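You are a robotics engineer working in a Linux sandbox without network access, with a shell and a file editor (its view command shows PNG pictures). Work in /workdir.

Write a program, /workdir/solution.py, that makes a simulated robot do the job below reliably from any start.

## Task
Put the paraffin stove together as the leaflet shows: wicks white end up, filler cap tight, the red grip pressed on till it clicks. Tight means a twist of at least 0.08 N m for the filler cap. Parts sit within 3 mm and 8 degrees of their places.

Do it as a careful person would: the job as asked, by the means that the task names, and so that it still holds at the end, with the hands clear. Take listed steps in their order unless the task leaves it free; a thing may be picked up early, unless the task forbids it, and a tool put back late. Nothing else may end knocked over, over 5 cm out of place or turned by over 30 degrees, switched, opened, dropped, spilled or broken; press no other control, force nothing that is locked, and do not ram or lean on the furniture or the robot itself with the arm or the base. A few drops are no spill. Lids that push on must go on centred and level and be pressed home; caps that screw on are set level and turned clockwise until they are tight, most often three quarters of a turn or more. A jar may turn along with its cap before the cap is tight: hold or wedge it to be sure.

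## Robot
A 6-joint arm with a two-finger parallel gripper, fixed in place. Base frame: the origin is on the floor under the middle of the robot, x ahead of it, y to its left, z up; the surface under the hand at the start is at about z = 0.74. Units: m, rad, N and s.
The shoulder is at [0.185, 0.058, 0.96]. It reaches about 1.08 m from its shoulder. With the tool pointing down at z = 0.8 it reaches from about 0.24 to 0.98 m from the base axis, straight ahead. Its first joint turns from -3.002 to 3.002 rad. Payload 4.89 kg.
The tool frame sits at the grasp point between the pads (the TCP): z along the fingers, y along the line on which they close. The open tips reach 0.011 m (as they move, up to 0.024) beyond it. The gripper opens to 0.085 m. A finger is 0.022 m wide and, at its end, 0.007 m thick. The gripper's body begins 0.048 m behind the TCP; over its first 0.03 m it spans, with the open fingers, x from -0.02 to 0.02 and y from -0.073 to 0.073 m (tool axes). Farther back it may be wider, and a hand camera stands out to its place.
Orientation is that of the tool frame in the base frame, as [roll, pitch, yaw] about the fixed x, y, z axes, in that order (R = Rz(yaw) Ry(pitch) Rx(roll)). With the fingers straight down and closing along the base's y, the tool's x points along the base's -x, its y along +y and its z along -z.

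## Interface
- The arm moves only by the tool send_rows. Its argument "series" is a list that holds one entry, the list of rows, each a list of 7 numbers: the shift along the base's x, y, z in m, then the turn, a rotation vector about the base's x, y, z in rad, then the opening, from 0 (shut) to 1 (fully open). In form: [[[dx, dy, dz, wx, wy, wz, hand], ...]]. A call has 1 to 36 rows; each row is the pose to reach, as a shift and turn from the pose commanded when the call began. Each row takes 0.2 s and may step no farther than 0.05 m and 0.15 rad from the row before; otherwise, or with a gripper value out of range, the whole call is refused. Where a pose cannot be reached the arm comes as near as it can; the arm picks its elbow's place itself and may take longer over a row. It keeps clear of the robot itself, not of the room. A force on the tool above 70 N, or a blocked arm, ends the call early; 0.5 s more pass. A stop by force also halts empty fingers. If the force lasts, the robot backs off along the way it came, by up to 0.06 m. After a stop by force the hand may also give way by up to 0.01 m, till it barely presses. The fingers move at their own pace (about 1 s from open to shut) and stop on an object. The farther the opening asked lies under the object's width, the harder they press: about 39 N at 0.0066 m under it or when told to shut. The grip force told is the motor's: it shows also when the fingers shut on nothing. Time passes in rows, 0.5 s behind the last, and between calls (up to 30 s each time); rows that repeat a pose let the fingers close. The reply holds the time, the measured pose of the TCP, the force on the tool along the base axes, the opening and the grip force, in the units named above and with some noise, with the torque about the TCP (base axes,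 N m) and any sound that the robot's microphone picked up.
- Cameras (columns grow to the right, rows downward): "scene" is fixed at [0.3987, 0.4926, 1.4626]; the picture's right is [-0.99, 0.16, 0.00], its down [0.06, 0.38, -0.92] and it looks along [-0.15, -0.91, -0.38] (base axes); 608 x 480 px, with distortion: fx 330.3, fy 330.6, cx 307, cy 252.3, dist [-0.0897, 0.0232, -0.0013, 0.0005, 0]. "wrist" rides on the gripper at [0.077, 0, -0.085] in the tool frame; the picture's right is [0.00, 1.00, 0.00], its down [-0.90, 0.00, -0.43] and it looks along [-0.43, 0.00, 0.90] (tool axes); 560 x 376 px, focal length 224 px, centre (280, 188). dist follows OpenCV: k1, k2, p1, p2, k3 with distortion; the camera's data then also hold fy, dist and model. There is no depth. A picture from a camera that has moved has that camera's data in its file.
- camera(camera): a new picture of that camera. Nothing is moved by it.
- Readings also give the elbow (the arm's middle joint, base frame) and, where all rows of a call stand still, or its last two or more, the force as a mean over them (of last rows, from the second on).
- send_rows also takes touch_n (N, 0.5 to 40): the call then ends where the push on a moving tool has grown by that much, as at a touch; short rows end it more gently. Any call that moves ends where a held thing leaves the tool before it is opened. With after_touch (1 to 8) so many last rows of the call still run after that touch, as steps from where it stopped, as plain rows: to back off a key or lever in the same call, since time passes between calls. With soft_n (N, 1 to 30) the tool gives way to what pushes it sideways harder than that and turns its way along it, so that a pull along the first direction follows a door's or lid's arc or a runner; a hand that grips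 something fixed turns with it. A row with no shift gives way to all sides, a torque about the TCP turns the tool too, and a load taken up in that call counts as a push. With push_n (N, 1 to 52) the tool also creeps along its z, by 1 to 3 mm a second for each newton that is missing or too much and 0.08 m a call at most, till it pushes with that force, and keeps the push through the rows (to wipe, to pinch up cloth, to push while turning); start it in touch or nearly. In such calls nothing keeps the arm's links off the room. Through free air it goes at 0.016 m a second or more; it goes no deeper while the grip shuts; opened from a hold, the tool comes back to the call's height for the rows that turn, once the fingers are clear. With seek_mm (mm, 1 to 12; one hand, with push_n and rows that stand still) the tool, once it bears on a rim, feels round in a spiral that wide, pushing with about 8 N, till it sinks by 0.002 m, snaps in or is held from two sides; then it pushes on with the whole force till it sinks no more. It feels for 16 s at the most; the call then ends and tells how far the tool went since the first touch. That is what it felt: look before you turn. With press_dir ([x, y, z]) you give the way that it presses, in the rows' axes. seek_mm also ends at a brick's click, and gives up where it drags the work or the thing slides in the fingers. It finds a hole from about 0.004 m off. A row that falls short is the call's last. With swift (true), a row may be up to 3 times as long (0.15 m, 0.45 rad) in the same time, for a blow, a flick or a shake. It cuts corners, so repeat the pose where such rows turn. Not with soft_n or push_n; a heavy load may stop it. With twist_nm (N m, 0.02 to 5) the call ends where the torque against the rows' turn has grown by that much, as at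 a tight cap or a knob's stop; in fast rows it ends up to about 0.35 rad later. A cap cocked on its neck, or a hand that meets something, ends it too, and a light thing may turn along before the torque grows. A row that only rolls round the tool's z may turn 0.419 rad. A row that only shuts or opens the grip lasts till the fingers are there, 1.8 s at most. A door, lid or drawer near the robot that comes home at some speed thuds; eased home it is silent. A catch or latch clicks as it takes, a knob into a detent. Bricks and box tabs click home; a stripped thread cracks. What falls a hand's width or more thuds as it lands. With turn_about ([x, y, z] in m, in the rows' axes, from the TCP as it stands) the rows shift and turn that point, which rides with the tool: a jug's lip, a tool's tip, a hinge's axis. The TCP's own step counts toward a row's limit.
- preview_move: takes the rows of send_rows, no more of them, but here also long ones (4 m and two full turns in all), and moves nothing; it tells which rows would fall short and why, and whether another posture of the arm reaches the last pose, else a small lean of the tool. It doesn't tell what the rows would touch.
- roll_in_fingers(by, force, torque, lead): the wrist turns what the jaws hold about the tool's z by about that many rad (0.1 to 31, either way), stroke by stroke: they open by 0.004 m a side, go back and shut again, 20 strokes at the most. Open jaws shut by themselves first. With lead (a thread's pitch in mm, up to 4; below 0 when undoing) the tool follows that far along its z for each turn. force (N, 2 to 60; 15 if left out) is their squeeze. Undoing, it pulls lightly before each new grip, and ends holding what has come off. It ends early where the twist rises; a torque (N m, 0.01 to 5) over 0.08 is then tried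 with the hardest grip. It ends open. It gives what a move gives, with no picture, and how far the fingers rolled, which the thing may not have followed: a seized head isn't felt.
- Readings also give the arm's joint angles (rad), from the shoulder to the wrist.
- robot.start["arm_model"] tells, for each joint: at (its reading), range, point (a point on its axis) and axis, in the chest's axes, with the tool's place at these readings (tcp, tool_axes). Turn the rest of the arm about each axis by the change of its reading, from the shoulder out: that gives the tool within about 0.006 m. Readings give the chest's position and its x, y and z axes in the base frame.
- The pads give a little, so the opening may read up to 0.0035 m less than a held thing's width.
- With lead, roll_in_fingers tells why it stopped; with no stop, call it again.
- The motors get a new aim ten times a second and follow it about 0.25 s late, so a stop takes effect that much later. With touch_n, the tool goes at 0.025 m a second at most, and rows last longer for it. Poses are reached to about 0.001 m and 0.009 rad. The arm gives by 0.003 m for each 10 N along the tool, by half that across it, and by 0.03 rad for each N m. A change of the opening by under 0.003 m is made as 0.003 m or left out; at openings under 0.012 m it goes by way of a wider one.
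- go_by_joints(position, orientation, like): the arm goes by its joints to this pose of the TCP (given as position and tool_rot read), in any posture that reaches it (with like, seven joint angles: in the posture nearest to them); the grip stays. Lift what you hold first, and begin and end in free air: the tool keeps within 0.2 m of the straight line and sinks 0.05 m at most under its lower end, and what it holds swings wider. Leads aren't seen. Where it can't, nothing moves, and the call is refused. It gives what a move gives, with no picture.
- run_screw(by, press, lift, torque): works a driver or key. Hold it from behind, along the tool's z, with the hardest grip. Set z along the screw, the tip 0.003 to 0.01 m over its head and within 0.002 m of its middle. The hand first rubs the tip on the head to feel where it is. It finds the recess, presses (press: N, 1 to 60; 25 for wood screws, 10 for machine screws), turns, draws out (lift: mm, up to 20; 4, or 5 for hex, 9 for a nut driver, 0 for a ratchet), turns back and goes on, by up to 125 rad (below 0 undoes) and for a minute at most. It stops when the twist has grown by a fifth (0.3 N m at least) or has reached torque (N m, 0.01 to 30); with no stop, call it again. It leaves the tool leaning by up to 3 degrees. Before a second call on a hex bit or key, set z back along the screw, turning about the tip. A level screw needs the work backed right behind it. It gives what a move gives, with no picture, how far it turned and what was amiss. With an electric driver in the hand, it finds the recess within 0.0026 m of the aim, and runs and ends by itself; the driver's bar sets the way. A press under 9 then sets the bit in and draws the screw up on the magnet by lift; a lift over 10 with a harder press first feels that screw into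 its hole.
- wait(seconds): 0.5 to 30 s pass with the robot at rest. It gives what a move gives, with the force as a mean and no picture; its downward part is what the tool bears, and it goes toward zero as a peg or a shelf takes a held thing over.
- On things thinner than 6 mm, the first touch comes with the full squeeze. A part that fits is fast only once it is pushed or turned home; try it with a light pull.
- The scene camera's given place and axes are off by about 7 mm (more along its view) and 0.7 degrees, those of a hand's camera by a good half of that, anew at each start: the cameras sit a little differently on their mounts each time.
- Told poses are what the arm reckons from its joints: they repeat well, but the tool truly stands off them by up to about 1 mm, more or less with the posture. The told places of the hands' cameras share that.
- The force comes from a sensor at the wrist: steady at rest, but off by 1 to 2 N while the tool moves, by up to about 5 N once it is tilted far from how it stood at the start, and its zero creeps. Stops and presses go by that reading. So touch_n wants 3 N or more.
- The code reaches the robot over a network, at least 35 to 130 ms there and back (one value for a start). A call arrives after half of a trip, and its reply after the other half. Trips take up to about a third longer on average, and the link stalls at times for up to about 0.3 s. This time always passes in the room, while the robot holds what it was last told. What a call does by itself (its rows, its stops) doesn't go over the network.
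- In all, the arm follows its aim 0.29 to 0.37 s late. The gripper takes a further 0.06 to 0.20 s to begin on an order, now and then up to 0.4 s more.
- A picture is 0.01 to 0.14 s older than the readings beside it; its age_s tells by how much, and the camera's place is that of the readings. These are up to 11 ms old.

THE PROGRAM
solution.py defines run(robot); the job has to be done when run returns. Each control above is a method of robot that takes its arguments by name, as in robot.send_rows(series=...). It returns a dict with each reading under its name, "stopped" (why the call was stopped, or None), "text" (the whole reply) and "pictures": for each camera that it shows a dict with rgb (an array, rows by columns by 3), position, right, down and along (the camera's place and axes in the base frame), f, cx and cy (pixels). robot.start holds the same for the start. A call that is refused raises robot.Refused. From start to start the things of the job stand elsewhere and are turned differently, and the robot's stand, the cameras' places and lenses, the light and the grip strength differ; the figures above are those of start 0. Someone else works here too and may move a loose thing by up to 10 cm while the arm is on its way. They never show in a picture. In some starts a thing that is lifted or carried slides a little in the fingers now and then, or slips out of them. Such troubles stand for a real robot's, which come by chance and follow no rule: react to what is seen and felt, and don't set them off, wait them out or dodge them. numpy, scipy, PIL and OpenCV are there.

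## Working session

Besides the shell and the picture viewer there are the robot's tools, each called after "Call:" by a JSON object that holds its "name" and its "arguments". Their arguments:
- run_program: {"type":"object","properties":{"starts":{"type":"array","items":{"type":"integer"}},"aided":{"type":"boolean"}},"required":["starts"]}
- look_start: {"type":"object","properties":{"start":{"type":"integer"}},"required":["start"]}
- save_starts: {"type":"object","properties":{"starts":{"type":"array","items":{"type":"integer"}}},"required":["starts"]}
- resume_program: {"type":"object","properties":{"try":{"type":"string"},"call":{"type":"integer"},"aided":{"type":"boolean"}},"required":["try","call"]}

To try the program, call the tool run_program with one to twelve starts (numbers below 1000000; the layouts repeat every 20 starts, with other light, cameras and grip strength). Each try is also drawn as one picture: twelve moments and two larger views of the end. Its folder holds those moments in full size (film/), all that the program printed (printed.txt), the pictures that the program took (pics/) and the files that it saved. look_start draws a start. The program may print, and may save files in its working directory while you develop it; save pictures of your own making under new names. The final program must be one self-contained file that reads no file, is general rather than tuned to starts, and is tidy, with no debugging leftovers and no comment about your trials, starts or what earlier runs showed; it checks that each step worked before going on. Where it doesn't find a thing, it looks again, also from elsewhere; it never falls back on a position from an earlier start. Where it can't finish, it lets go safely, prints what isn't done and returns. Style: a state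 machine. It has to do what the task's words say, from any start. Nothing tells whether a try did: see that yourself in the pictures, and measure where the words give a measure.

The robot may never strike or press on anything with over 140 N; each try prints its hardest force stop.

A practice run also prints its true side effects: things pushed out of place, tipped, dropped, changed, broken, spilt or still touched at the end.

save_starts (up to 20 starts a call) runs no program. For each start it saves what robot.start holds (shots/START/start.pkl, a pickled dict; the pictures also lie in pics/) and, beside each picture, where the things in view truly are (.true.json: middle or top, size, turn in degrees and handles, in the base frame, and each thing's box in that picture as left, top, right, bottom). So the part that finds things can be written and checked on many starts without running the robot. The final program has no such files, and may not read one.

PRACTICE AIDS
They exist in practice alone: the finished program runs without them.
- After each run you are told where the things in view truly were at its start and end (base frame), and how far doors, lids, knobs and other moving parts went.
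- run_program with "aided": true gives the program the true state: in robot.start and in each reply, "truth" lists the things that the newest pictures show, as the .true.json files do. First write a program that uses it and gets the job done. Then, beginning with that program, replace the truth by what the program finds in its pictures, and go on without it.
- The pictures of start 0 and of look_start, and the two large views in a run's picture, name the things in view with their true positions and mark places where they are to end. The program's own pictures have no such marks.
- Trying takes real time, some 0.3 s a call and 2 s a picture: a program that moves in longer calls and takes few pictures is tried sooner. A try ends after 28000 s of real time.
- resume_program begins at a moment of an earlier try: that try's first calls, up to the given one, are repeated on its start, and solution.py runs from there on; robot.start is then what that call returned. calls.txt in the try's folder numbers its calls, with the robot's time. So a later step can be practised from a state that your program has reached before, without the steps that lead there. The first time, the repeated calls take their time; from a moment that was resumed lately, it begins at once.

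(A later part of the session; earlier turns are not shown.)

```bash
cd /workdir; cat src/e_tumble.py; cat t43.py eps.py y3.py build.sh sm.sh
```

```text
# ---------------------------------------------------------------- finding a part that has fallen

class Hull:
    """The free places above the table that show a coat's colour in nearly all the views."""

    STEP = 0.004

    def __init__(self, coat, views, table, centre, span, others):
        self.corner = centre - [span, span, 0]
        self.cells = np.zeros((int(2 * span / self.STEP),) * 2 + (70,), bool)
        maps = [coat.likeness(view.tints(None, table)).astype(np.float32) for view in views]
        layer, found = self.corner + self.STEP * (np.argwhere(~self.cells[..., :1]) + 0.5), []
        for rise in self.STEP * np.arange(self.cells.shape[2]):
            places = layer + UP * rise
            pixels = [view.project(places) for view in views]
            seen = np.array([sample(view.free, at) for view, at in zip(views, pixels)])
            votes = (seen * [sample(like, at) for like, at in zip(maps, pixels)]).sum(0)
            against = seen.sum(0) - votes
            keep = (against < 0.3 * len(views) + 0.5) & (votes > np.maximum(1.2 * against, 1.2))
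            keep[keep] = gaps(places[keep], centre[2], others) > 0
            found.append((places[keep], votes[keep]))
        self.places, self.votes = map(np.concatenate, zip(*found))
        self.cells[self.index(self.places)] = True
        self.cells = binary_dilation(self.cells)

    def index(self, points):
        steps = np.clip((points - self.corner) / self.STEP, 0, np.array(self.cells.shape) - 1).astype(int)
        return tuple(np.moveaxis(steps, -1, 0))

    def share(self, points):
        return self.cells[self.index(points)].mean(-1)


def rarity(points):
    """Weights that keep a large crowd of points from drowning a small one."""
    _, cell, crowd = np.unique(np.round(points / 0.02) @ [1, 1e3, 1e6], return_inverse=True, return_counts=True)
    return crowd[cell] ** -0.7


def in_batches(function, *arrays, size=2000):
    """The function over long arrays, a stretch at a time, to spare memory."""
    return np.concatenate([function(*(array[k:k + size] for array in arrays))
                           for k in range(0, max(len(arrays[0]), 1), size)])


def draw(random, weights, count):
    return random.choice(len(weights), count, p=weights / weights.sum())


def rough_merit(kind, middles, axes, views, table, blur):
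    """How well edges and colour bear out each of many poses."""
    shape, across = kind.shape, axes.transpose(0, 2, 1)
    edges, axis = shape.edges[::1 + len(shape.edges) // (30 if len(shape.walls) else 80)], axes[:, None, :, 2]

    def placed(points):
        return middles[:, None] + (points - shape.middle) @ across

    fits, counts, colours = 0, 0, 0
    for view in views:
        points, tangents = [placed(edges[:, :3])], [edges[:, 3:6] @ across]
        for _, _, radius, _, foot, top in shape.walls[:1]:
            spine = placed(np.linspace(foot, top, 4 + int((top - foot) / 0.01))[1:-1, None] * UP)
            side = np.cross(axis, view.camera.p - spine)
            near = np.minimum(radius / (np.linalg.norm(side, axis=2, keepdims=True) + 1e-6), 1)
            for sign in (-1, 1):
                points.append(spine + radius * (near * np.cross(unit(side), axis)
                                                + sign * np.sqrt(1 - near ** 2) * unit(side)))
                tangents.append(np.broadcast_to(axis, spine.shape))
        fit, seen = view.agreement(np.hstack(points), np.hstack(tangents), blur)
        fits, counts = fits + (fit * seen).mean(1), counts + seen.mean(1)
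        colours += seen.mean(1) * np.array([coat.likeness(view.tints(placed(coat.points), table)).mean(1)
                                            for coat in kind.coats])
    colours /= counts + 0.01
    colours[1:] = np.maximum(colours[1:], 0.7 * (axes[:, 2, 2] > STANDING))
    return (fits / (counts + 1) + 0.03 * blur) * colours.prod(0)


def gaps(points, level, others):
    """How far each point is from the table and from all the things."""
    every = points.reshape(-1, 3)
    gap = every[:, 2] - level
    for shape, pose in others:
        local = pose.inv()(every)
        near = (flat(local) < shape.radius + 0.07) & (local[:, 2] < shape.height + 0.07)
        gap[near] = np.minimum(gap[near], in_batches(shape.distance, local[near], size=10000))
    return gap.reshape(points.shape[:-1])


def coloured_guesses(kind, hulls, random, count=40000):
    """Middles and axes of random poses that put the kind's colours where the views show them."""
    shape, found = kind.shape, []
    weights = rarity(hulls[0].places) * hulls[0].votes ** 2
    tilts = np.where(random.random(count) < 0.6, random.choice([0, 0.5, 0.5, 1], count) * np.pi,
                     np.arccos(random.uniform(-1, 1, count)))
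    spins = random.uniform(0, TAU, (2, count))
    axes = Rotation.from_euler("ZYZ", np.stack([spins[0], tilts, spins[1]], 1)).as_matrix()
    skins = [(coat.points - shape.middle) @ axes.transpose(0, 2, 1) for coat in kind.coats]
    depth = (axes[:, 2] @ (shape.cloud[::1 + len(shape.cloud) // 60] - shape.middle).T).min(1)
    for k in range(24):
        middles = hulls[0].places[draw(random, weights, count)] - skins[0][:, k % skins[0].shape[1]]
        keep = middles[:, 2] + depth > hulls[0].corner[2] - 0.006
        for hull, skin in zip(hulls, skins):
            tested = keep & ((hull is hulls[0]) | (axes[:, 2, 2] < STANDING))
            keep[tested] = hull.share(middles[tested, None] + skin[tested]) > 0.6
        found.append((middles[keep], axes[keep]))
    middles, axes = map(np.concatenate, zip(*found))
    keep = np.unique(draw(random, rarity(middles), count)) if len(middles) else []
    return middles[keep], axes[keep]


def tumbled_guesses(kind, views, table, centre, span, others):
    """Poses in any attitude that the pictures suggest, bred from random ones; the best first."""
    shape, random = kind.shape, np.random.default_rng(len(views))
    hulls = [Hull(coat, views, table, centre, span, others) for coat in kind.coats]
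    if not len(hulls[0].places):
        return []
    middles, axes = coloured_guesses(kind, hulls, random)
    lever, cloud = kind.size, shape.cloud[::1 + len(shape.cloud) // 60] - shape.middle
    for blur, spread in ((4, 0.006), (3, 0.005), (3, 0.004), (2, 0.003), (2, 0.002), (1, 0.0015), (1, 0.001), (1, 0)):
        above = (middles[:, 2:] + axes[:, 2] @ cloud.T).min(1) > centre[2] - 0.003 - spread
        if not above.any():
            return []
        middles, axes = middles[above], axes[above]
        order = np.argsort(-in_batches(lambda *poses: rough_merit(kind, *poses, views, table, blur), middles, axes))
        niches = np.hstack([np.round(middles / 0.015), np.round(axes[:, :, 2] * 1.2)])[order]
        order = order[np.sort(np.unique(niches, axis=0, return_index=True)[1])][:1500]
        room = gaps(middles[order, None] + cloud @ axes[order].transpose(0, 2, 1), centre[2], others)
        order = order[((room < -0.003 - spread).mean(1) < 0.1) & (room.min(1) < 0.012 + 2 * spread)][:200]
        middles, axes = middles[order], axes[order]
        if spread and len(order):
            steps = random.normal(size=(len(order), 25, 6)) * spread * random.uniform(0.3, 1.3, (len(order), 25, 1))
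            steps[:, 0] = 0
            middles = (middles[:, None] + steps[..., :3]).reshape(-1, 3)
            axes = turn(steps[..., 3:].reshape(-1, 3) / lever) @ np.repeat(axes, 25, 0)
    return [Pose(middle - axis @ shape.middle, axis) for middle, axis in zip(middles, axes)]


def fit_loose(kind, pose, views, others):
    """Fit a part that may have any attitude."""
    shape = kind.shape
    slack = [0.003] * 3 + [0.003 / kind.size] * 3
    return Fit(shape, pose, views, slack, others, Pose(pose(shape.middle)), spans=(3, 3, 2, 1.5))


def rests(shape, pose, level, others):
    """Whether a thing could lie like this: sunk into nothing, and borne on all sides of its middle."""
    points = pose(shape.cloud)
    gap = gaps(points, level, others)
    touching = points[gap < np.where(points[:, 2] - level < 0.004, 0.003, 0.006)] - pose(shape.middle)
    ways = radial(np.arange(12) * TAU / 12)
    return gap.min() > -0.006 and (touching @ ways.T).max(0, initial=-1).min() > -0.005


def rivals(kind, pose, level):
    """Poses that are easily mistaken for this one: slid along a rod or lying level, and each upside down."""
    shape = kind.shape
    if kind.rod:
        poses = [pose @ Pose(UP * slide * shape.height) for slide in np.linspace(-0.18, 0.18, 11)]
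    else:
        foot = pose(shape.middle) - shape.middle
        poses = [pose, Pose(foot, yawed(pose.yaw)), Pose(at_height(foot, level), yawed(pose.yaw))]
    return poses + [pose @ shape.flip for pose in poses]


def search_fallen(kind, views, table, centre, span, others, nests=(), hints=(), bar=0.45):
    """Fits of the kind in any attitude within `span` of `centre`, the best first.

    `nests` are poses in holes that it may have dropped into, and `hints` further poses to try.
    """
    shape, level, blinded = kind.shape, centre[2], [view.without(others) for view in views]

    def weighed(fit, weight):
        fit.colour = colour_match(kind, fit.pose, views, table, others, 0.3)
        fit.merit = fit.evidence(bar) * fit.colour * weight
        return fit

    def ranked(poses):
        fits = [fit_loose(kind, pose, blinded, others) for pose in poses]
        fits = [weighed(fit, 1 if rests(shape, fit.pose, level, others) else 0.4) for fit in fits]
        return sorted((fit for fit in fits if fit.colour > 0.3), key=lambda fit: -fit.support - fit.merit / 50)

    fits = ranked([*tumbled_guesses(kind, blinded, table, centre, span, others)[:80 if kind.rod else 24], *hints])
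    fits += ranked([rival for fit in apart(fits, 0.3 * shape.height)[:3] for rival in rivals(kind, fit.pose, level)])
    fits += [weighed(Fit(shape, pose, views, SEATED, others, spans=(3, 2, 1.5)), 2) for pose in nests]
    return apart(sorted((fit for fit in fits if fit.colour > 0.3 and fit.merit > 0), key=lambda fit: -fit.merit), 0.03)


def apart(fits, distance):
    """The fits without those that lie near an earlier one."""
    kept = []
    for fit in fits:
        middle = fit.shape.middle
        if all(np.linalg.norm(fit.pose(middle) - other.pose(middle)) > distance for other in kept):
            kept.append(fit)
    return kept


def settled(kind, pose, level):
    """The pose set exactly upright, if it stands nearly so on the table; a tube with its upper end as its top."""
    if kind.tube and pose.tilt > np.pi / 2:
        pose = pose @ kind.shape.flip
    if pose.tilt < 0.03 + 0.0015 / kind.size and abs(pose.p[2] - level) < 0.003:
        return Pose(at_height(pose(kind.shape.middle), level), yawed(pose.yaw))
    return pose
exec(open('/workdir/eps.py').read().split("if __name__")[0])
from multiprocessing import Pool
E=pickle.load(open(os.environ.get('EPS','eps.pkl'),'rb'))
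def one(k):
    ep=E[k];run=ep['run'];L=run_log(run);s='%d %s#%d t%s'%(k,run[-2:],ep['i'],ep['tilt']);hints=[];res={}
    def tell(F,K):
        o=''
        for f in F[:2]:
            d=np.linalg.norm(f.pose(K.shape.middle)-ep['true'])*1000 if ep['true'] is not None else -1
            o+=' [d%.0f t%.0f s%.2f m%.0f]'%(d,np.degrees(f.pose.tilt),f.support,f.merit)
        return o
    for key in('wide','close'):
        if not ep[key]: continue
        e=L[ep[key][0]];b=bench_of(e);part=b.parts[ep['i']];K=part.kind;clue=part.pose;part.pose=None;V=[run_view(run,n,L)[0] for n in ep[key]];t=time.time()
        if key=='wide':
            c=np.mean([v.tool.p for v in V[1:3]],0)
            F=search_fallen(K,V,e['table'],at_height(c,b.level),.35,b.things(),b.nests(part));hints=[f.pose for f in F[:1]]
        else:
            if ep['true'] is not None and np.linalg.norm(clue(K.shape.middle)-ep['true'])>.03: s+=' (elsewhere)';continue
            F=search_fallen(K,V,e['table'],at_height(clue(K.shape.middle),b.level),K.size+.07,b.things(),b.nests(part),hints or [clue],.55)
        s+=' '+key[0].upper()+tell(F,K);res[key]=[(f.pose.p,f.pose.R,f.support,f.merit) for f in F[:3]]
    return k,s,res
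if __name__=='__main__':
    sel=[k for k,e in enumerate(E) if eval(sys.argv[1])]
    with Pool(2) as p:
        for k,s,res in p.imap(one,sel): print(s,flush=True)
import os,sys
os.environ['OMP_NUM_THREADS']=os.environ['OPENBLAS_NUM_THREADS']='1'
from dev import *
NAME={'filler cap':'filler cap','red grip':'lever grip','wick':'stove wick','small sleeve':'small pierced sleeve','large sleeve':'large pierced sleeve','flame spreader':'flame spreader','heat shield':'heat shield','post':'stove post','pot ring':'pot ring'}
def episodes(pat):
    """(run, part, wide view numbers or None, close view numbers or None, truth, tilt)"""
    out=[]
    for d in sorted(glob.glob('runs/'+pat)):
        run=d[5:];L=run_log(run);n=0
        while n<len(L):
            if L[n]['state'] not in('hunt','inspect'): n+=1;continue
            m=n
            while m<len(L) and L[m]['state'] in('hunt','inspect') and L[m]['part']==L[n]['part']: m+=1
            i=L[n]['part'];b=bench_of(L[n]);K=b.parts[i].kind
            known=[p.pose(K.shape.middle) for k,p in enumerate(b.parts) if p.pose and k!=i and p.kind is K]
            T=[t for e in L[n:min(m,n+10)] for t in e['truth'] or [] if t['name']==NAME[K.name] and all(np.linalg.norm(t['centre']-q)>.008 for q in known)]
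            wide=[k for k in range(n,m) if L[k]['state']=='hunt'][:5];close=[k for k in range(n,m) if L[k]['state']=='inspect']
            c=4 if run<'014' else 5
            out.append(dict(run=run,i=i,wide=wide if len(wide)==5 and wide[0]==n else None,close=close[:c] if len(close)>=c else None,true=np.array(T[0]['centre']) if T else None,tilt=T[0].get('tilt') if T else None,n=n))
            n=m
    return out
if __name__=='__main__':
    E=episodes(sys.argv[1]);pickle.dump(E,open('eps.pkl','wb'))
    import collections
    print(len(E),collections.Counter((Bench().parts[e['i']].kind.name,e['wide'] is not None,e['true'] is not None) for e in E))

import random as _rn
_choose0=Job.choose
def _choose(self):
    if not hasattr(self,'_rng'):
        self._rng=r=_rn.Random(int(abs(self.arm.reading['time_s'])*1000+self.bench.stove.p[0]*1e6))
        self._drop=set(r.sample(range(2,10),2))|{r.choice([0,1,1]),r.choice([14,15,16])}|set(r.sample([10,11,12,13,17],2))
        self._when=None;_say('DROPS',sorted(self._drop))
        arm=self.arm;send0=arm.send
        def send(poses,**k):
            if self._when is None or not self.hold or self._st not in('lift','carry'): return send0(poses,**k)
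            n=int((self._when-arm.reading['time_s'])/0.2)
            if n>=len(poses):
                if self._st=='lift': return send0(poses,**k)
                n=len(poses)-1
            n=max(n,0)
            if n>20: send0(poses[:n-10]);poses=poses[n-10:];n=10
            poses=poses[:n+4];w=self.plan.family.width+.012;self._when=None
            rows=[[*map(float,q.p-arm.aim.p),*map(float,Rotation.from_matrix(q.R@arm.aim.R.T).as_rotvec()),0 if j<n else min(w/FULL_GAP,1)] for j,q in enumerate(poses)]
            arm.note(self.robot.send_rows(series=[rows]));arm.aim=arm.pose
            send0([arm.aim.shifted(UP*.02)]);arm.lost=True;arm.reading['stopped']='INDUCED DROP';return True
        arm.send=send
    return _choose0(self)
_choose.__name__='choose';Job.choose=_choose
_lift0=Job.lift
def _lift(self):
    i=self.bench.parts.index(self.part)
    if i in self._drop: self._drop.discard(i);self._when=self.arm.reading['time_s']+self._rng.uniform(1.0,5.5)
    return _lift0(self)
_lift.__name__='lift';Job.lift=_lift
_gu0=Job.give_up
def _gu(self):
    _gu0(self)
    if not self.part: return self.report
    self.part.seated=True;self.part.pose=None;self.setbacks=0;_say('SKIPPED')
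    return self.choose
_gu.__name__='give_up';Job.give_up=_gu
#!/bin/bash
cd /workdir
cat src/[a-z]_*.py > solution.py
if [ "$1" != final ]; then cat trace.py $2 >> solution.py; fi
python3 -m py_compile solution.py && wc -l solution.py
#!/bin/bash
# short summary of the traces of a batch
for d in runs/$1_*; do echo "== $d"; grep -E '!!|SKIPPED|STOVE MOVED|PLACE|rescue|^hunt' $d/trace.txt | sed -E "s/ +/ /g; s/tcp.*//; s/!! Trouble\(.//; s/.\)$//; s/PLAN cost //; s/INDUCED DROP/DROP/; s/\[[-0-9. ]*\] tilt/t/;s/stopped in row [0-9]*: the held thing left.*/REALSLIP/" | uniq -c | sed -E 's/^ *1 +//; s/^ *([0-9]+) +/\1x /' | cut -c1-110 | tr '\n' '|'; echo; done
```

```bash
cd /workdir; cat src/f_bench.py
```

```text
# ---------------------------------------------------------------- what stands where

class Part:
    """One part of the stove: where it belongs (in the stove's frame) and where it was last seen."""

    def __init__(self, kind, seat, stand=None, hole=None):
        self.kind, self.seat, self.stand, self.hole = kind, Pose(seat), stand, hole
        self.pose = None
        self.seated = self.fastened = False
        self.failed_picks = []
        self.turns = 0


class Bench:
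    """The stove, the leaflet, the racks and the parts, the parts in the leaflet's order."""

    def __init__(self):
        self.stove = self.leaflet = None
        self.racks = {}
        self.parts = [
            Part(FILLER_CAP, NECK + UP * 0.057), Part(LEVER_GRIP, PIN + UP * LEVER_TOP),
            *[Part(STOVE_WICK, tube + UP * 0.055, WICK_STAND, hole) for tube, hole in zip(TUBES, WICK_HOLES)],
            Part(SMALL, UP * PLATE), Part(FLAME_SPREADER, UP * 0.159), Part(LARGE, UP * PLATE),
            Part(HEAT_SHIELD, UP * PLATE),
            *[Part(STOVE_POST, socket + UP * 0.055, POST_STAND, hole) for socket, hole in zip(SOCKETS, POST_HOLES)],
            Part(POT_RING, UP * 0.195)]

    @property
    def level(self):
        return self.stove.p[2]

    def seat(self, part):
        return self.stove @ part.seat

    def twins(self, part):
        """The part, and those of its kind whose seats are still free."""
        return [p for p in self.parts if p is part or (p.kind is part.kind and not p.seated)]

    def claim(self, part, pose):
        """Make the free seat at this pose the part's own, in exchange for the one that it had."""
        for twin in self.twins(part):
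            if self.in_seat(twin, pose):
                part.seat, twin.seat = twin.seat, part.seat
                return

    def in_seat(self, part, pose):
        pose = pose @ part.kind.shape.flip if part.kind.tube and pose.tilt > np.pi / 2 else pose
        return np.linalg.norm(pose.p - self.seat(part).p) < (0.008 if part.fastened else 0.003) and pose.tilt < 0.12

    def things(self, but=None):
        """Everything known to stand about, as (shape, pose) pairs, the stove first."""
        things = [(shape, pose) for shape, pose in ((STOVE, self.stove), (LEAFLET, self.leaflet)) if pose]
        things += [(kind.shape, pose) for kind, pose in self.racks.items()]
        return things + [(p.kind.shape, p.pose) for p in self.parts if p.pose and p is not but]

    def set_rack(self, kind, pose):
        self.racks[kind] = pose
        for part in self.parts:
            if part.stand is kind:
                part.pose = Pose(pose(part.hole))

    def nests(self, part):
        """The poses in the free seats of its kind and in the free holes of its rack."""
        holes = [self.racks[p.stand](p.hole) for p in self.parts if p.kind is part.kind and p.stand in self.racks]
        taken = [p.pose.p for p in self.parts if p.pose and p is not part]
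        return [self.seat(twin) for twin in self.twins(part)] + [
            Pose(hole) for hole in holes if all(flat(place - hole) > 0.01 for place in taken)]

    def assembly(self):
        """The stove with all that is seated on it, as one shape."""
        edges, walls, bulk = [STOVE.edges], [], list(STOVE.drums)
        for part in self.parts:
            if part.seated and part.pose and not part.kind.period:
                shape, (x, y, z) = part.kind.shape, part.seat.p
                edges.append(shape.edges + np.pad(part.seat.p, (0, 9)))
                walls += list(shape.walls + [x, y, 0, 0, z, z])
                bulk += list(shape.drums[len(shape.walls):] + [x, y, 0, 0, z, z])
        return Shape(edges, walls, bulk)

    def move_stove(self, pose):
        for part in self.parts:
            if part.seated and part.pose:
                part.pose = pose @ self.stove.inv() @ part.pose
        self.stove = pose

    def obstacles(self, but, doubt):
        """Points on the things, each with the distance to keep from it; `doubt` more from the loose parts."""
        loose = [part.pose for part in self.parts if not part.seated and not part.stand]
        return np.vstack([np.zeros((0, 4))] + [
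            np.insert(pose(shape.cloud), 3, 0.028 + doubt * (pose in loose), 1) for shape, pose in self.things(but)])


# ---------------------------------------------------------------- choosing how to hold a part

PAD_POINTS = [(0, 0.009, 1), (0, 0.0035, 1.5), *[(side * x, z, cost) for side in (-1, 1) for x, z, cost in
                                                 ((0.005, 0.006, 1.3), (0.005, 0.003, 1.8), (0.008, 0.003, 2.3))]]
FROM_ABOVE = [(0, up) for up in (0, 0.015, 0.03, 0.05, 0.08)]
ALONG_FINGERS = [(0, 0), (0.013, 0), (0.026, 0), (0.04, 0), (0, 0.03), (0.04, 0.03), (0.04, 0.07)]


class Grasps:
    """Ways to hold a kind across one width: tool poses in its frame, and their costs.

    A row gives the height on the part, the lean against its axis, the point of the pads, and the cost.
    The `usual` grasps suit a part that stands upright and are reached from above.
    """

    def __init__(self, kind, width, rows, usual=False):
        self.width, self.usual, self.open = width, usual, min(width + kind.play, FULL_GAP)
        self.ways = FROM_ABOVE if usual else ALONG_FINGERS
        by_ends = kind.rod and width > kind.size
        self.seats = usual or (not by_ends if kind.rod else width == kind.width and kind is not FILLER_CAP)
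        rows = [(*row, side) for row in rows for side in ((-1, 1) if kind.out else (1,))
                if not by_ends or abs(np.cos(row[1])) < 0.01]
        height, lean, x, z, self.costs, side = np.array(rows).T
        axes = hand_down(np.pi * (side < 0) * bool(kind.period), lean) @ yawed(by_ends * np.pi / 2)
        self.costs += 4 * by_ends
        pinch = kind.out * radial(0 * side if kind.period else side * np.pi / 2) + UP * height[:, None]
        self.poses = Pose(pinch, axes) @ Pose(np.stack([-x, 0 * x, z - tip_reach(width)], 1))
        if not usual:
            clear = self.room(kind, width, 0) > -0.0015
            for back in (0, 0.013, 0.026):
                clear &= self.room(kind, self.open, back) > 0.002
            self.poses, self.costs = self.poses[clear], self.costs[clear]

    def room(self, kind, gap, back):
        balls = hand_balls(gap)
        return (gaps(self.poses(balls[:, :3] - UP * back), -np.inf, [(kind.shape, Pose())]) - balls[:, 3]).min(1)


@lru_cache(maxsize=None)
def grasp_families(kind, usual):
    if usual:
        leans = (0,) if kind is FILLER_CAP else (0, 0.12, 0.24, 0.36, 0.5)
        return [Grasps(kind, kind.width, [(kind.tips + 0.009 * np.cos(lean) + 0.011 * np.sin(lean), lean, 0, 0.009,
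                                           4 * lean) for lean in leans], True)]
    sag = 20 * (kind is STOVE_POST)
    return [Grasps(kind, width, [(height, lean, x, z, cost + sag * abs(height - kind.size))
                                 for height, across in kind.holds if across == width
                                 for lean in np.radians(np.arange(-170, 181, 10)) for x, z, cost in PAD_POINTS])
            for width in sorted({across for _, across in kind.holds})]


def spins(kind):
    return Pose(R=yawed(np.arange(0, TAU - 0.01, kind.period or TAU / 24)))


def equals(kind, pose):
    """The poses that look the same as this one; of a round part, some have their y level."""
    if not kind.period:
        pose = Pose(pose.p, yawed(bearing(pose.axis)) @ pitched(pose.tilt))
    ends = [pose, pose @ kind.shape.flip] if kind.tube else [pose]
    return Pose([end.p for end in ends], [end.R for end in ends]).times(spins(kind))


def attitudes(kind):
    """The poses in which a part may be put down, with its middle over the origin, and their costs."""
    if kind.rod:
        tilts = {90: 3, 0: 0} if kind is STOVE_WICK else {90: 3}
    elif kind.size > kind.shape.height:
        tilts = {0: 0, 20: 1, 40: 3, 60: 6} if kind is not FILLER_CAP else {0: 0, 90: 6, 180: 12}
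    else:
        tilts = {0: 0, 90: 6, 180: 12}
    poses = Pose(R=pitched(np.radians(list(tilts)))).times(spins(kind))
    offsets = -poses(kind.shape.middle[None])[:, 0]
    offsets[:, 2] = -poses(kind.shape.cloud)[..., 2].min(1)
    return poses.shifted(offsets), np.repeat(list(tilts.values()), len(offsets) // len(tilts))


class Plan:
    """A way to take a part that lies at `pose`: `grasp` is the tool's pose in the part's frame."""

    def __init__(self, cost, pose, family, grasp, direct):
        self.cost, self.pose, self.family, self.grasp, self.direct = cost, pose, family, grasp, direct

    def approach(self, kind):
        """The tool's poses on the way to the part: hovering, close by, and round it."""
        pick = self.pose @ self.grasp
        if self.family.usual:
            near = pick.shifted(UP * (kind.shape.height - kind.tips + 0.008))
            return near.shifted(UP * 0.017), near, pick
        near = pick.shifted(-0.04 * pick.axis)
        return near.shifted(UP * 0.03), near, pick


class Planner:
    """Chooses grasps and places at which the hand has room and the arm reaches."""

    DETOUR = 14  # the cost of putting a part down to take it anew

    def __init__(self, bench, reach):
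        self.bench, self.reach = bench, reach

    def costs(self, tools, gap, ways, part, squeeze=0.002, sink=0.0):
        """The cost of each tool pose, reached by `ways` (back along the fingers, up).

        The hand may seem to reach into things by `squeeze` and into the table by `sink`, at a price.
        """
        costs, balls, level = self.reach.strain(tools), hand_balls(gap), self.bench.level
        floor = (tools.p[:, 2:] + tools.R[:, 2] @ balls[:, :3].T - balls[:, 3] * 1.1).min(1) - level
        costs += np.where(floor > 0.0005 - sink, 500 * np.maximum(0.0015 - floor, 0), np.inf)
        room, things = np.full(len(costs), 0.01), self.bench.things(part)
        radii = np.append(balls[:, 3], [0.06] * 3)
        for back, up in ways:
            live = np.flatnonzero(np.isfinite(costs) & (room > -squeeze))
            moved = tools[live].shifted(UP * up - back * tools.axis[live])
            end, hinge, _ = self.reach.wrist(moved)
            links = end[:, None] + hinge[:, None] * self.reach.side * np.array([[0], [0.5], [1]])
            clear = gaps(np.hstack([moved(balls[:, :3]), links]), -np.inf, things) - radii
            room[live] = np.minimum(room[live], np.minimum(clear.min(1), end[:, 2] - 0.07 - level))
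            short = np.maximum(0.006 - self.reach.spare(moved), 0)
            costs[live] += short * (1000 if up < 0.04 else 30)
        return np.where(room > -squeeze, costs + 200 * (0.01 - room) + 1000 * np.maximum(0.002 - room, 0), np.inf)

    def seating(self, part, family, grasps):
        """The poses in which the part may be seated, and their costs (rows) for each of the grasps (columns)."""
        kind = part.kind
        twins = self.bench.twins(part) if kind is STOVE_POST and not family.usual else [part]
        seats = Pose([self.bench.seat(twin).p for twin in twins], [self.bench.stove.R] * len(twins)).times(spins(kind))
        short = 0.3 * kind.entry * (kind.rod and not family.usual)
        tools = seats.shifted(UP * short).times(grasps)
        rise = 0.16 if kind is STOVE_POST else 0.12 if kind.tube else 0.08
        costs = self.costs(tools, family.width + EASE, FROM_ABOVE[:-1] + [(0, rise)], part,
                           0.008 if family.usual else 0.001)
        return seats, costs.reshape(len(seats.p), -1)

    def seat_for(self, part, plan):
        """The best of the poses in which to seat the part, with the seat's mouth in sight if that can be."""
        seats, costs = self.seating(part, plan.family, plan.grasp[None])
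        above = UP * (part.kind.entry + 0.008)
        for k in np.flatnonzero(np.isfinite(costs[:, 0]) & (not part.kind.out)):
            eye, mouth = (seats[k] @ plan.grasp)(CAMERA) + above, seats[k](above[None])
            costs[k] += 0.6 * any(shape.hides(pose.inv()(eye), pose.inv()(mouth))[0]
                                  for shape, pose in self.bench.things(part))
        return seats[costs.argmin()]

    @staticmethod
    def laying(kind, family, grasps):
        """The attitudes for putting a part down on an open table, and their costs (rows) for each grasp."""
        poses, costs = attitudes(kind)
        tools, balls = poses.times(grasps), hand_balls(family.open)
        floor = (tools.p[:, 2:] + tools.R[:, 2] @ balls[:, :3].T - balls[:, 3] * 1.1).min(1)
        slant = np.pi - tools.tilt
        extra = np.where((floor > -0.002) & (slant < 1.06), 1.5 * slant ** 2 + 500 * np.maximum(0.001 - floor, 0), np.inf)
        return poses, costs[:, None] + extra.reshape(len(costs), -1)

    def open_spots(self, part, near, views, table):
        """Places on the table that are bare and roomy, with their costs, the best first."""
        spots = self.bench.stove(np.mgrid[-0.14:0.17:0.02, -0.42:0.43:0.02, :1].reshape(3, -1).T)
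        points, size = self.bench.obstacles(part, 0), part.kind.size
        room = np.array([flat(points[:, :3] - spot).min() for spot in spots]) - size
        bare = bare_table(spots[:, None] + np.vstack([hoop(size, 0), hoop(size + 0.04, 0, 0)]), views, table)
        costs = 80 * np.maximum(0.06 - room, 0) + 100 * (room < 0.005) + 15 * (1 - bare.mean(1)) + 5 * flat(spots - near)
        for _ in range(5):
            k = costs.argmin()
            yield spots[k], costs[k]
            costs[flat(spots - spots[k]) < 0.07] = np.inf

    def place_for(self, part, plan, views, table):
        """A pose on the table in which the held part can be put down, and from which it can be taken well."""
        poses, costs = self.laying(part.kind, plan.family, plan.grasp[None])
        best, options = np.argsort(costs[:, 0])[:6], []
        for spot, rank in self.open_spots(part, plan.pose.p, views, table):
            for quarter in np.arange(4) * TAU / 4:
                places = Pose(spot, yawed(quarter + np.array([0, 0.5, 1]))).times(poses[best])
                totals = (self.costs(places @ plan.grasp, plan.family.open, ALONG_FINGERS, part, 0, 0.003)
                          + np.tile(costs[best, 0], 3) + rank)
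                options.append((totals.min(), places[totals.argmin()]))
        options = sorted((option for option in options if option[0] < 100), key=lambda option: option[0])[:10]
        if not options:
            raise Trouble(f"there is no place to put the {part.kind.name} down")
        sequels = [self.picking(part, place) for _, place in options]
        return options[np.argmin([cost + (sequel.cost if sequel else 50)
                                  for (cost, _), sequel in zip(options, sequels)])][1]

    def plans(self, part, poses, family, squeeze):
        """The cheapest plans of a family: to seat the part at once, and to put it down first."""
        tools = poses.times(family.poses)
        costs = self.costs(tools, family.open, family.ways, part, squeeze)
        live = np.flatnonzero(np.isfinite(costs))
        costs[live[np.isinf(self.costs(tools[live], family.width, [(0, 0)], part, squeeze, 0.003))]] = np.inf
        for pick in part.failed_picks:
            costs += 4 * (np.linalg.norm(tools.p - pick.p, axis=1) < 0.01) * ((tools.R * pick.R).sum((1, 2)) > 2.85)
        costs = costs.reshape(len(poses.p), -1) + family.costs
        live = np.flatnonzero(np.isfinite(costs.min(0)))
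        if len(live):
            grasps = family.poses[live]
            endings = [(False, self.DETOUR + self.laying(part.kind, family, grasps)[1].min(0))]
            if family.seats:
                endings.append((True, self.seating(part, family, grasps)[1].min(0)))
            for direct, ending in endings:
                totals = costs[:, live].min(0) + ending
                k = totals.argmin()
                yield Plan(totals[k], poses[costs[:, live[k]].argmin()], family, grasps[k], direct)

    def picking(self, part, pose):
        """The cheapest plan for a part at this pose, or None."""
        poses, plans = equals(part.kind, pose), []
        for usual, squeeze, enough in ((True, 0.008, 8), (False, 0.001, np.inf), (False, 0.003, np.inf)):
            if poses.tilt.min() < 0.1 or not usual:
                plans += [plan for family in grasp_families(part.kind, usual)
                          for plan in self.plans(part, poses, family, squeeze) if plan.cost < np.inf]
            if any(plan.cost < enough for plan in plans):
                break
        return min(plans, key=lambda plan: plan.cost, default=None)

    def blocker(self, part, plan):
        """A loose part that had better be moved out of the way before this one is taken, or None."""
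        bar = plan.cost - self.DETOUR if plan else np.inf
        for other in self.bench.parts:
            if bar > 0 and other is not part and other.pose and not other.seated and not other.stand:
                pose, other.pose = other.pose, None
                freed = flat(pose.p - part.pose.p) < other.kind.size + 0.1 and self.picking(part, part.pose)
                other.pose = pose
                if freed and freed.cost < bar:
                    return other
        return None
```

```bash
cd /workdir; sed -n 1,260p src/g_job.py
```

```text
# ---------------------------------------------------------------- the job

PROBES = np.vstack([np.zeros(3), 0.0016 * radial(np.arange(6) * TAU / 6), 0.003 * radial(np.arange(8) * TAU / 8)])
LOOSE = (HEAT_SHIELD, LARGE, SMALL, POT_RING, FLAME_SPREADER, FILLER_CAP, LEVER_GRIP)


class Job:
    """The state machine: each state is a method that does one step and returns the next state."""

    def __init__(self, robot):
        self.robot = robot
        self.arm = Arm(robot)
        self.bench = Bench()
        self.planner = Planner(self.bench, self.arm.reach)
        self.error = np.zeros(6)  # of the wrist camera's mounting
        self.table = None  # the table's colour
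        self.overviews = []  # pictures that show much of the table
        self.part = self.plan = None  # the part in work and the way to take it
        self.hold = None  # its pose in the tool frame, while it is held
        self.spin = self.target = None  # how it is to be turned in its seat, and the pose that it is brought to
        self.clues, self.areas = [], []  # where to look for it, closely and widely
        self.hunt_views = []
        self.restart, self.setbacks = self.find_stove, 0

    def run(self):
        state = self.find_stove
        while state:
            try:
                state = state()
            except Exception as trouble:
                print(f"{state.__name__}: {trouble}")
                state = self.report if state == self.give_up else self.recover

    # ---- moving and looking

    def headroom(self, tool, obstacles):
        """How far a tool pose has to be raised for the hand, and what it holds, to pass over everything."""
        balls = hand_balls(max(self.arm.gap, self.arm.opening))
        if self.hold:
            balls = np.vstack([balls, np.insert(self.hold(self.part.kind.shape.cloud), 3, 0, 1)])
        points, radii = tool(balls[:, :3]), balls[:, 3:]
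        obstacles = obstacles[flat(obstacles[:, :3] - tool.p) < 0.45]
        over = flat(points[:, None] - obstacles[:, :3]) < radii + obstacles[:, 3]
        ground = np.where(over, obstacles[:, 2], 0).max(1, initial=self.bench.level if self.bench.stove else TABLE + 0.23)
        return max((ground + 0.03 + radii[:, 0] - points[:, 2]).max(), 0)

    def raised(self, tool):
        return tool.shifted(UP * self.headroom(tool, self.bench.obstacles(self.part if self.hold else None, 0)))

    def travel(self, goal):
        """Go to a pose over all that stands about; a part is carried no higher than it has to be."""
        arm, obstacles = self.arm, self.bench.obstacles(self.part if self.hold else None, 0.1)
        way = [arm.aim, *arm.line(arm.aim, goal, 0.03)]
        heights = np.array([pose.p[2] + self.headroom(pose, obstacles) for pose in way])
        if not self.hold and flat(goal.p - arm.aim.p) > 0.1:
            heights = np.maximum(heights, TABLE + 0.15)
        heights = np.minimum(np.maximum.accumulate(heights), np.maximum.accumulate(heights[::-1])[::-1])
        heights = (heights - 0.02 * abs(np.subtract.outer(*[np.arange(len(way))] * 2))).max(1)
        way = [Pose(at_height(pose.p, z), pose.R) for pose, z in zip(way, heights)]
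        arm.go(way[0], *way, way[-1], goal)

    def look(self):
        picture, tool = self.robot.camera(camera="wrist")["pictures"]["wrist"], self.arm.pose
        return View(dict(picture, position=tool(CAMERA)), self.error, tool, self.arm.gap)

    def look_from(self, ahead, left, height=0.33, spin=0.0):
        """A picture from above a place given from the stove's middle, as seen from its lever."""
        stove, self.arm.opening = self.bench.stove, 0.0
        tool = Pose(stove([-ahead, -left, height]), hand_down(stove.yaw + np.pi + spin))
        self.travel(self.arm.reach.drawn_in(self.raised(tool)))
        return self.look()

    def look_round(self, pose):
        """Close pictures from all sides of the part in work, taken to be at this pose."""
        part, arm, views = self.part, self.arm, []
        middle, distance = pose(part.kind.shape.middle), 0.13 + part.kind.size
        part.pose, arm.opening = pose, 0.0
        for ahead, left, spin in ((-0.4, 0.6, 0), (0.1, 0, 0), (-0.4, -0.6, 0), (-0.1, 0.55, 1.6), (-0.1, -0.6, 1.6)):
            heading = arm.reach.azimuth(middle) + spin
            camera = Pose(middle + yawed(heading) @ [ahead, left, 1] * distance, hand_down(heading))
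            self.travel(arm.reach.drawn_in(self.raised(camera @ Pose(-CAMERA))))
            views.append(self.look())
        part.pose = None
        return views

    def search(self, kind, views, centre=None, span=0.7):
        centre = at_height(self.bench.stove.p if centre is None else centre, self.bench.level)
        return search(kind, views, self.table, centre, span, self.bench.things(self.part))

    def confirm(self, part, pose, views, slack, support):
        """The part's fit near a pose, or None if the pictures don't show it there."""
        others = self.bench.things(part)
        fit = Fit(part.kind.shape, pose, views, slack, others)
        colour = colour_match(part.kind, fit.pose, views, self.table, others, 0.8)
        return fit if fit.support > support and colour > 0.3 else None

    def follow_stove(self, views):
        """Take up any shift of the stove, with all that is seated on it."""
        bench, shape = self.bench, self.bench.assembly()
        others = [(part.kind.shape, part.pose) for part in bench.parts
                  if part.pose and not part.seated and part is not self.part]
        if self.hold:
            others.append((self.part.kind.shape, views[0].tool @ self.hold))
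        still = Fit(shape, bench.stove, views, [0.0003, 0.0003, 0, 0, 0, 0.001], others, spans=(2, 1.5))
        starts = [bench.stove]
        if still.support < 0.6:
            starts += [pose for view in views for pose in likely_spots(TANK, view, self.table, bench.stove.p, 0.15)]
        fit = max((Fit(shape, start, views, [0.006, 0.006, 0, 0, 0, 0.05], others, spans=(8, 6, 4, 3, 2, 1.5))
                   for start in starts), key=lambda fit: fit.support)
        if fit.support > max(still.support + 0.08, 0.6):
            bench.move_stove(turned_right(shape, fit.pose, views, others).pose)

    def review(self, views):
        """Count every seated part that these pictures should show, and don't, as lost."""
        for part in self.bench.parts:
            if part.seated and part.pose:
                leans = [np.zeros(3), *0.045 * radial(np.arange(8 * (part.kind is STOVE_POST)) * TAU / 8)]
                fits = (Fit(part.kind.shape, part.pose @ Pose(R=turn(lean)), views, SEATED, self.bench.things(part))
                        for lean in leans)
                if all(fit.count > 60 and fit.support < 0.35 for fit in fits):
                    print(f"the {part.kind.name} doesn't show in its place")
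                    part.seated, part.pose = False, None

    # ---- getting one's bearings

    def find_stove(self):
        arm, scene = self.arm, View(self.robot.camera(camera="scene")["pictures"]["scene"])
        sweep = [arm.reach.root + 0.6 * radial(arm.reach.azimuth(arm.aim.p) + a) for a in (0, 0.7, -0.7, 1.4, -1.4)]
        arm.opening = 0.0
        for spot in green_spots(scene, TABLE + 0.045) + sweep:
            azimuth = arm.reach.azimuth(spot)
            above = at_height(spot - 0.06 * radial(azimuth), TABLE + 0.33)
            self.travel(arm.reach.drawn_in(Pose(above, hand_down(azimuth))))
            view = self.look()
            self.table = view.table_colour()
            fit = search(TANK, [view], self.table, at_height(arm.aim.p, TABLE), 0.45, height_slack=0.01)
            if fit:
                self.bench.stove = Pose(at_height(fit.pose.p, TABLE), turned_right(STOVE, fit.pose, [view]).pose.R)
                self.overviews = [view]
                return self.calibrate
        raise Trouble("the stove is nowhere to be seen")

    def calibrate(self):
        """Learn how the camera sits on the hand, from the stove as seen from several sides and as felt."""
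        arm, bench = self.arm, self.bench
        rolls = [self.look_from(0, 0, 0.19, spin) for spin in (-1.9, 1.9, 0)]
        arm.go(Pose(bench.stove([0, 0, BOSS + 0.042]), arm.aim.R))
        if not arm.feel(-UP * 0.035, 3, 0.002):
            raise Trouble("the stove's boss wasn't felt")
        bench.stove.p[2] = arm.pose.p[2] - tip_reach(0) - BOSS
        arm.shift(UP * 0.13, 0.03)
        self.overviews[1:] = [self.look_from(-0.08, 0.33), self.look_from(-0.08, -0.35)]
        views = self.overviews + rolls
        fit, error = fit_camera(STOVE, bench.stove, views)
        if fit.support < 0.6:
            raise Trouble("the pictures of the stove don't agree")
        bench.stove, self.error, self.restart = turned_right(STOVE, fit.pose, views).pose, error, self.calibrate
        if abs(wrap(bench.stove.yaw - fit.pose.yaw)) > 0.1:
            raise Trouble("the stove is turned otherwise than it seemed")
        bench.stove, bench.leaflet = fit.pose, find_leaflet(fit.pose, views, self.table)
        return self.survey

    def survey(self):
        for kind in (WICK_STAND, POST_STAND):
            fit = self.search(kind, self.overviews)
            if fit:
                self.bench.set_rack(kind, fit.pose)
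        for kind in LOOSE:
            fit = self.search(kind, self.overviews)
            next(part for part in self.bench.parts if part.kind is kind).pose = fit and fit.pose
        self.restart = self.choose
        return self.choose

    def choose(self):
        self.part = next((part for part in self.bench.parts if not part.seated), None)
        if self.part is None:
            return self.finish
        self.part.turns += 1
        if self.part.turns > 9:
            return self.give_up
        return self.approach if self.part.pose else self.find_part

    # ---- finding a part

    def find_part(self):
        """Look from several places for a part, or its rack, standing on the table."""
        part = self.part
        if part.stand not in self.bench.racks and not part.fastened:
            for ahead, left in ((-0.17, -0.15), (-0.17, 0.2), (-0.1, -0.45), (0.1, -0.35), (0.1, 0.3), (0.1, 0)):
                fit = self.search(part.stand or part.kind, [self.look_from(ahead, left)])
                if fit and part.stand:
                    self.bench.set_rack(part.stand, fit.pose)
                elif fit:
                    part.pose = fit.pose
                if fit:
                    return self.choose
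        return self.lose(self.bench.stove.p, self.bench.seat(part))

    def lose(self, place, *clues):
        """Begin to look for the part in work: closely at the clues, then widely, beginning round `place`."""
        self.part.pose = self.hold = None
        self.clues, self.hunt_views = list(clues), []
        self.areas = [self.bench.stove.inv()(place), *np.array([[0, -0.35, 0], [0, 0.35, 0], [0, 0, 0]])]
        return self.inspect

    def hunt(self):
        """Look over the next stretch of the table for the part, however it may lie."""
        part, bench = self.part, self.bench
        if not self.areas:
            print(f"the {part.kind.name} is nowhere to be seen")
            return self.give_up
        x, y, _ = self.areas.pop(0)
        top = max(pose(shape.cloud)[:, 2].max() for shape, pose in bench.things() if shape is not LEAFLET)
        height = max(0.25, top - bench.level + min(part.kind.shape.height, 0.08) + 0.06)
        self.arm.go(Pose(at_height(self.arm.aim.p, max(self.arm.aim.p[2], bench.level + height)), self.arm.aim.R))
        views = [self.look_from(min(ahead - x, 0.1), left - y, height, spin) for ahead, left, spin in
                 ((-0.03, 0, 0), (0, 0.16, 0), (0, -0.16, 0), (0.13, 0, 1.6), (-0.15, 0, -1.6))]
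        self.hunt_views, self.overviews = views, self.overviews[:3] + views
        self.follow_stove(views)
        fits = search_fallen(part.kind, views, self.table, bench.stove([x, y, 0]), 0.35, bench.things(), bench.nests(part))
        self.clues = [fit.pose for fit in fits[:3] if fit.merit > 0.3 * fits[0].merit]
        return self.inspect

    def inspect(self):
        """Look closely at the next clue, and go on with the part if it is there."""
        if not self.clues:
            return self.hunt
        part, bench, kind, clue = self.part, self.bench, self.part.kind, self.clues.pop(0)
        views = self.look_round(clue)
        self.follow_stove(views)
        fit = bench.in_seat(part, clue) and self.confirm(part, bench.seat(part), views, SEATED, 0.7)
        if not fit:
            centre = at_height(clue(kind.shape.middle), bench.level)
            fits = search_fallen(kind, views, self.table, centre, kind.size + 0.07, bench.things(), bench.nests(part),
                                 [clue], 0.55)
            if not fits or fits[0].support < 0.6 or fits[0].merit < 10:
                return self.inspect
            fit = fits[0]
        part.pose = settled(kind, fit.pose, bench.level)
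        bench.claim(part, part.pose)
        if bench.in_seat(part, part.pose):
            if kind is LEVER_GRIP and not part.fastened:
                return self.press
            part.seated = part.fastened or kind is not FILLER_CAP
        self.review(self.hunt_views + views)
        return self.choose

    # ---- taking a part

    def approach(self):
        self.plan = self.planner.picking(self.part, self.part.pose)
        blocker = self.planner.blocker(self.part, self.plan)
        if blocker:
            self.part, self.plan = blocker, self.planner.picking(blocker, blocker.pose)
        part, arm, plan, kind = self.part, self.arm, self.plan, self.part.kind
        if not plan:
            raise Trouble(f"there is no way to get at the {kind.name}")
        plan.direct &= not blocker
```

```bash
cd /workdir; sed -n 260,520p src/g_job.py
```

```text
        plan.direct &= not blocker
        arm.opening = plan.family.open
        self.travel(plan.approach(kind)[0])
        if plan.family.usual:
            view = self.look()
            slack = [0.001, 0.001, 0, 0, 0, 0] if part.stand else [0.003, 0.003, 0, 0, 0, 0.03 * bool(kind.period)]
            fit = self.confirm(part, plan.pose, [view], slack, 0.4)
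            if not fit:
                print(f"the {kind.name} is not where it was")
                fit = None if part.stand else self.search(kind, [view], plan.pose.p, 0.15)
                if not fit:
                    return self.lose(plan.pose.p, plan.pose)
                part.pose = fit.pose
                return self.choose
            plan.pose = fit.pose
        part.pose = plan.pose
        return self.take

    def take(self):
        part, arm, plan, kind = self.part, self.arm, self.plan, self.part.kind
        _, near, pick = plan.approach(kind)
        part.failed_picks.append(pick)
        if arm.feel(near.p - arm.pose.p, 6, 0.005):
            raise Trouble(f"the hand met something on the way to the {kind.name}")
        arm.bring(np.zeros(3), near.p, 0.001)
        if arm.feel(pick.p - arm.pose.p, 5):
            if np.linalg.norm(pick.p - arm.pose.p) > 0.0035:
                raise Trouble(f"the fingers met something on the way to the {kind.name}")
            arm.shift(UP * 0.0004)
        arm.set_gap(0)
        if abs(arm.gap - plan.family.width) > 0.003 or arm.gap < 0.001:
            raise Trouble(f"the fingers shut to {arm.gap:.4f} m, which is not the {kind.name}")
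        part.failed_picks.pop()
        off = arm.pose.inv() @ pick
        self.hold = Pose(off.p * [1, 0, 1], pitched(np.arcsin(off.R[0, 2]))) @ plan.grasp.inv()
        return self.lift

    def check_hold(self):
        if self.dropped():
            raise Trouble(f"the {self.part.kind.name} has left the fingers")

    def dropped(self):
        return self.arm.lost or self.arm.opening > 0 or self.arm.gap < max(self.plan.family.width - 0.008, 0.001)

    def lift(self):
        part = self.part
        if self.arm.shift(UP * (0.04 if part.stand else 0.015), 0.008):
            self.check_hold()
            raise Trouble(f"the {part.kind.name} didn't come up freely")
        return self.carry if self.plan.direct else self.set_aside

    def carry(self):
        self.target = self.planner.seat_for(self.part, self.plan)
        self.bench.claim(self.part, self.target)
        self.spin = self.bench.seat(self.part).inv() @ self.target
        self.travel(self.raised(self.target @ self.hold.inv()))
        return self.aim

    def set_aside(self):
        """Put the part down on the table, as nearly upright as this hold allows, to take it anew."""
        part, arm = self.part, self.arm
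        place = self.planner.place_for(part, self.plan, self.overviews, self.table)
        self.travel((place @ self.hold.inv()).shifted(UP * 0.03))
        arm.feel(-UP * 0.036, 4)
        self.check_hold()
        place = arm.pose @ self.hold
        arm.set_gap(self.plan.family.open)
        part.pose, self.hold = place, None
        self.back_off()
        return self.lose(place.p, place)

    def back_off(self):
        """Draw the open fingers away from the part, the way that they came."""
        if not self.plan.family.usual:
            self.arm.shift(-0.04 * self.arm.aim.axis)
        self.arm.shift(UP * 0.04)

    # ---- seating it

    def sight(self):
        """See how the part lies in the fingers and where its seat is, and set the one over the other."""
        part, arm, bench, kind = self.part, self.arm, self.bench, self.part.kind
        view, tool = self.look(), arm.pose
        self.check_hold()
        fit = fit_held(kind, tool @ self.hold, view, bench.things(part), 0 if self.plan.family.usual else 0.001)
        if fit.support > 0.4:
            self.hold = tool.inv() @ fit.pose
        self.target = self.stove_in(view) @ part.seat @ self.spin
        held = tool @ self.hold
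        spin = np.cross(held.axis, UP) + UP * wrap(self.target.yaw - held.yaw) * bool(kind.period)
        if np.linalg.norm(spin) > (0.008 if kind is STOVE_POST and not self.plan.family.usual else 0.02):
            axes = turn(spin) @ arm.aim.R
            arm.go(Pose(at_height(self.target.p, held.p[2]) - axes @ self.hold.p, axes))
        arm.bring(self.hold.p, self.target.p)

    def stove_in(self, view):
        """The stove's pose as a picture from beside the held part shows it."""
        for again in (False, True):
            if again:
                self.follow_stove([view])
            others = self.bench.things(self.part)[1:] + [(self.part.kind.shape, view.tool @ self.hold)]
            fit = Fit(STOVE, self.bench.stove, [view], [0.0007, 0.0007, 0, 0, 0, 0.002], others, spans=(3, 2, 1.5))
            if fit.support > 0.45:
                return fit.pose
        return self.bench.stove

    def above_seat(self):
        return self.arm.pose(self.hold.p)[2] - self.target.p[2]

    def aim(self):
        kind = self.part.kind
        self.sight()
        drop = self.above_seat() - kind.entry - 0.007
        if drop > 0.025:
            if self.arm.feel(-UP * drop, 5):
                self.check_hold()
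                self.arm.shift(UP * 0.008)
            self.sight()
        return self.insert

    def insert(self):
        """Lower the part into its seat; where it lands on the rim, look again and feel round."""
        arm, kind = self.arm, self.part.kind
        arm.sounds.clear()
        for probe in PROBES:
            if probe.any():
                arm.bring(self.hold.p, self.target.p + probe, 0.0004)
            arm.feel(-UP * (self.above_seat() + 0.006), kind.push, 0.003)
            self.check_hold()
            if self.above_seat() < max(0.003, 0.5 * kind.entry):
                return self.tighten if kind is FILLER_CAP else self.release
            slid = min(max(self.above_seat() - kind.entry - 0.001, 0), 0.02)
            self.hold = self.hold.shifted(-slid * UP @ arm.pose.R)
            arm.shift(UP * max(kind.entry + 0.003 - self.above_seat(), 0.003))
            if not probe.any():
                self.sight()
        raise Trouble(f"the {kind.name} doesn't go into its seat")

    def roll(self, **options):
        """Roll the cap in the fingers; how far it went."""
        arm = self.arm
        arm.note(self.robot.roll_in_fingers(force=30, **options))
        arm.aim, arm.opening = arm.pose, arm.gap
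        return abs(float(arm.reading["text"].split("fingers rolled:")[1].split()[0]))

    def tighten(self):
        arm, rolled = self.arm, 0.0
        for _ in range(4):
            rolled += self.roll(by=8, torque=0.15, lead=2)
            if "rose to the torque" in arm.reading["text"]:
                self.part.fastened = rolled > 3
                break
        if self.part.fastened:
            return self.release
        self.roll(by=-min(rolled + 2, 16), lead=-2)
        arm.set_gap(0)
        raise Trouble("the filler cap doesn't run down and get tight")

    def release(self):
        part, arm = self.part, self.arm
        if arm.opening == 0:
            arm.set_gap(self.plan.family.width + EASE)
        self.hold, part.pose = None, self.target
        top = self.target.p[2] + part.kind.shape.height
        arm.shift(UP * (top + 0.02 - arm.pose(hand_balls(arm.gap)[:, :3])[:, 2].min()), 0.008)
        return self.press if part.kind is LEVER_GRIP else self.check

    def press(self):
        """Press the grip with the shut fingertips until it has clicked."""
        arm, part = self.arm, self.part

        def clicked():
            return any(word in sound for sound in arm.sounds for word in ("snap", "click"))

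        if not clicked():
            top = part.pose([0, 0, part.kind.shape.height + tip_reach(0)])
            arm.opening = 0.0
            self.travel(Pose(top + UP * 0.03, hand_down(arm.reach.azimuth(top))))
            arm.set_gap(0)
            for force in (25, 40):
                if not clicked():
                    arm.feel(-UP * (arm.pose.p[2] - top[2] + 0.02), force, 0.002)
            if not clicked():
                arm.send([arm.aim] * 15, push_n=52)
                arm.aim = arm.pose
            arm.shift(UP * 0.03)
        part.fastened = clicked()
        if not part.fastened:
            raise Trouble("the red grip didn't click")
        return self.check

    def check(self):
        part = self.part
        fit = self.confirm(part, part.pose, [self.look()], SEATED, 0.55)
        if not fit or not self.bench.in_seat(part, fit.pose):
            return self.lose(part.pose.p, part.pose)
        part.seated = True
        return self.choose

    # ---- setbacks and the end

    def recover(self):
        """After a step that failed: get the hand clear, and go back to a state that can go on from here."""
        arm, part = self.arm, self.part
        self.setbacks += 1
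        if self.setbacks > 20:
            return self.give_up
        if not part:
            arm.shift(UP * max(TABLE + 0.3 - arm.aim.p[2], 0), 0.03)
            return self.restart
        if self.hold and not self.dropped():
            arm.shift(UP * 0.03)
            return self.set_aside
        if self.hold:
            self.hold = None
            arm.shift(UP * 0.03, 0.015)
            return self.lose((part.pose.p + arm.pose.p) / 2)
        if not part.pose:
            arm.shift(UP * 0.03)
            return self.inspect
        if self.plan and arm.opening == 0 and arm.gap > 0.001:
            arm.set_gap(max(self.plan.family.open, arm.gap + EASE))
        if self.plan:
            self.back_off()
        return self.lose(part.pose.p, part.pose)

    def finish(self):
        views = [self.look_from(-0.1, left, 0.29) for left in (0.1, -0.1)]
        self.follow_stove(views)
        self.review(views)
        return self.report if all(part.seated for part in self.bench.parts) else self.choose

    def give_up(self):
        """Set down what is held and take the hand clear."""
        arm = self.arm
        if self.hold and not self.dropped():
            arm.feel(-UP * max(arm.pose.p[2] - self.bench.level, 0), 4)
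            arm.set_gap(self.plan.family.open)
            self.hold = None
            self.back_off()
        arm.go(Pose(at_height(arm.aim.p, max(arm.aim.p[2], TABLE + 0.3)), arm.aim.R))
        return self.report

    def report(self):
        left = [part.kind.name for part in self.bench.parts if not part.seated]
        print("Not in place: " + ", ".join(left) if left else "The stove is put together.")
        return None


def run(robot):
    Job(robot).run()
```

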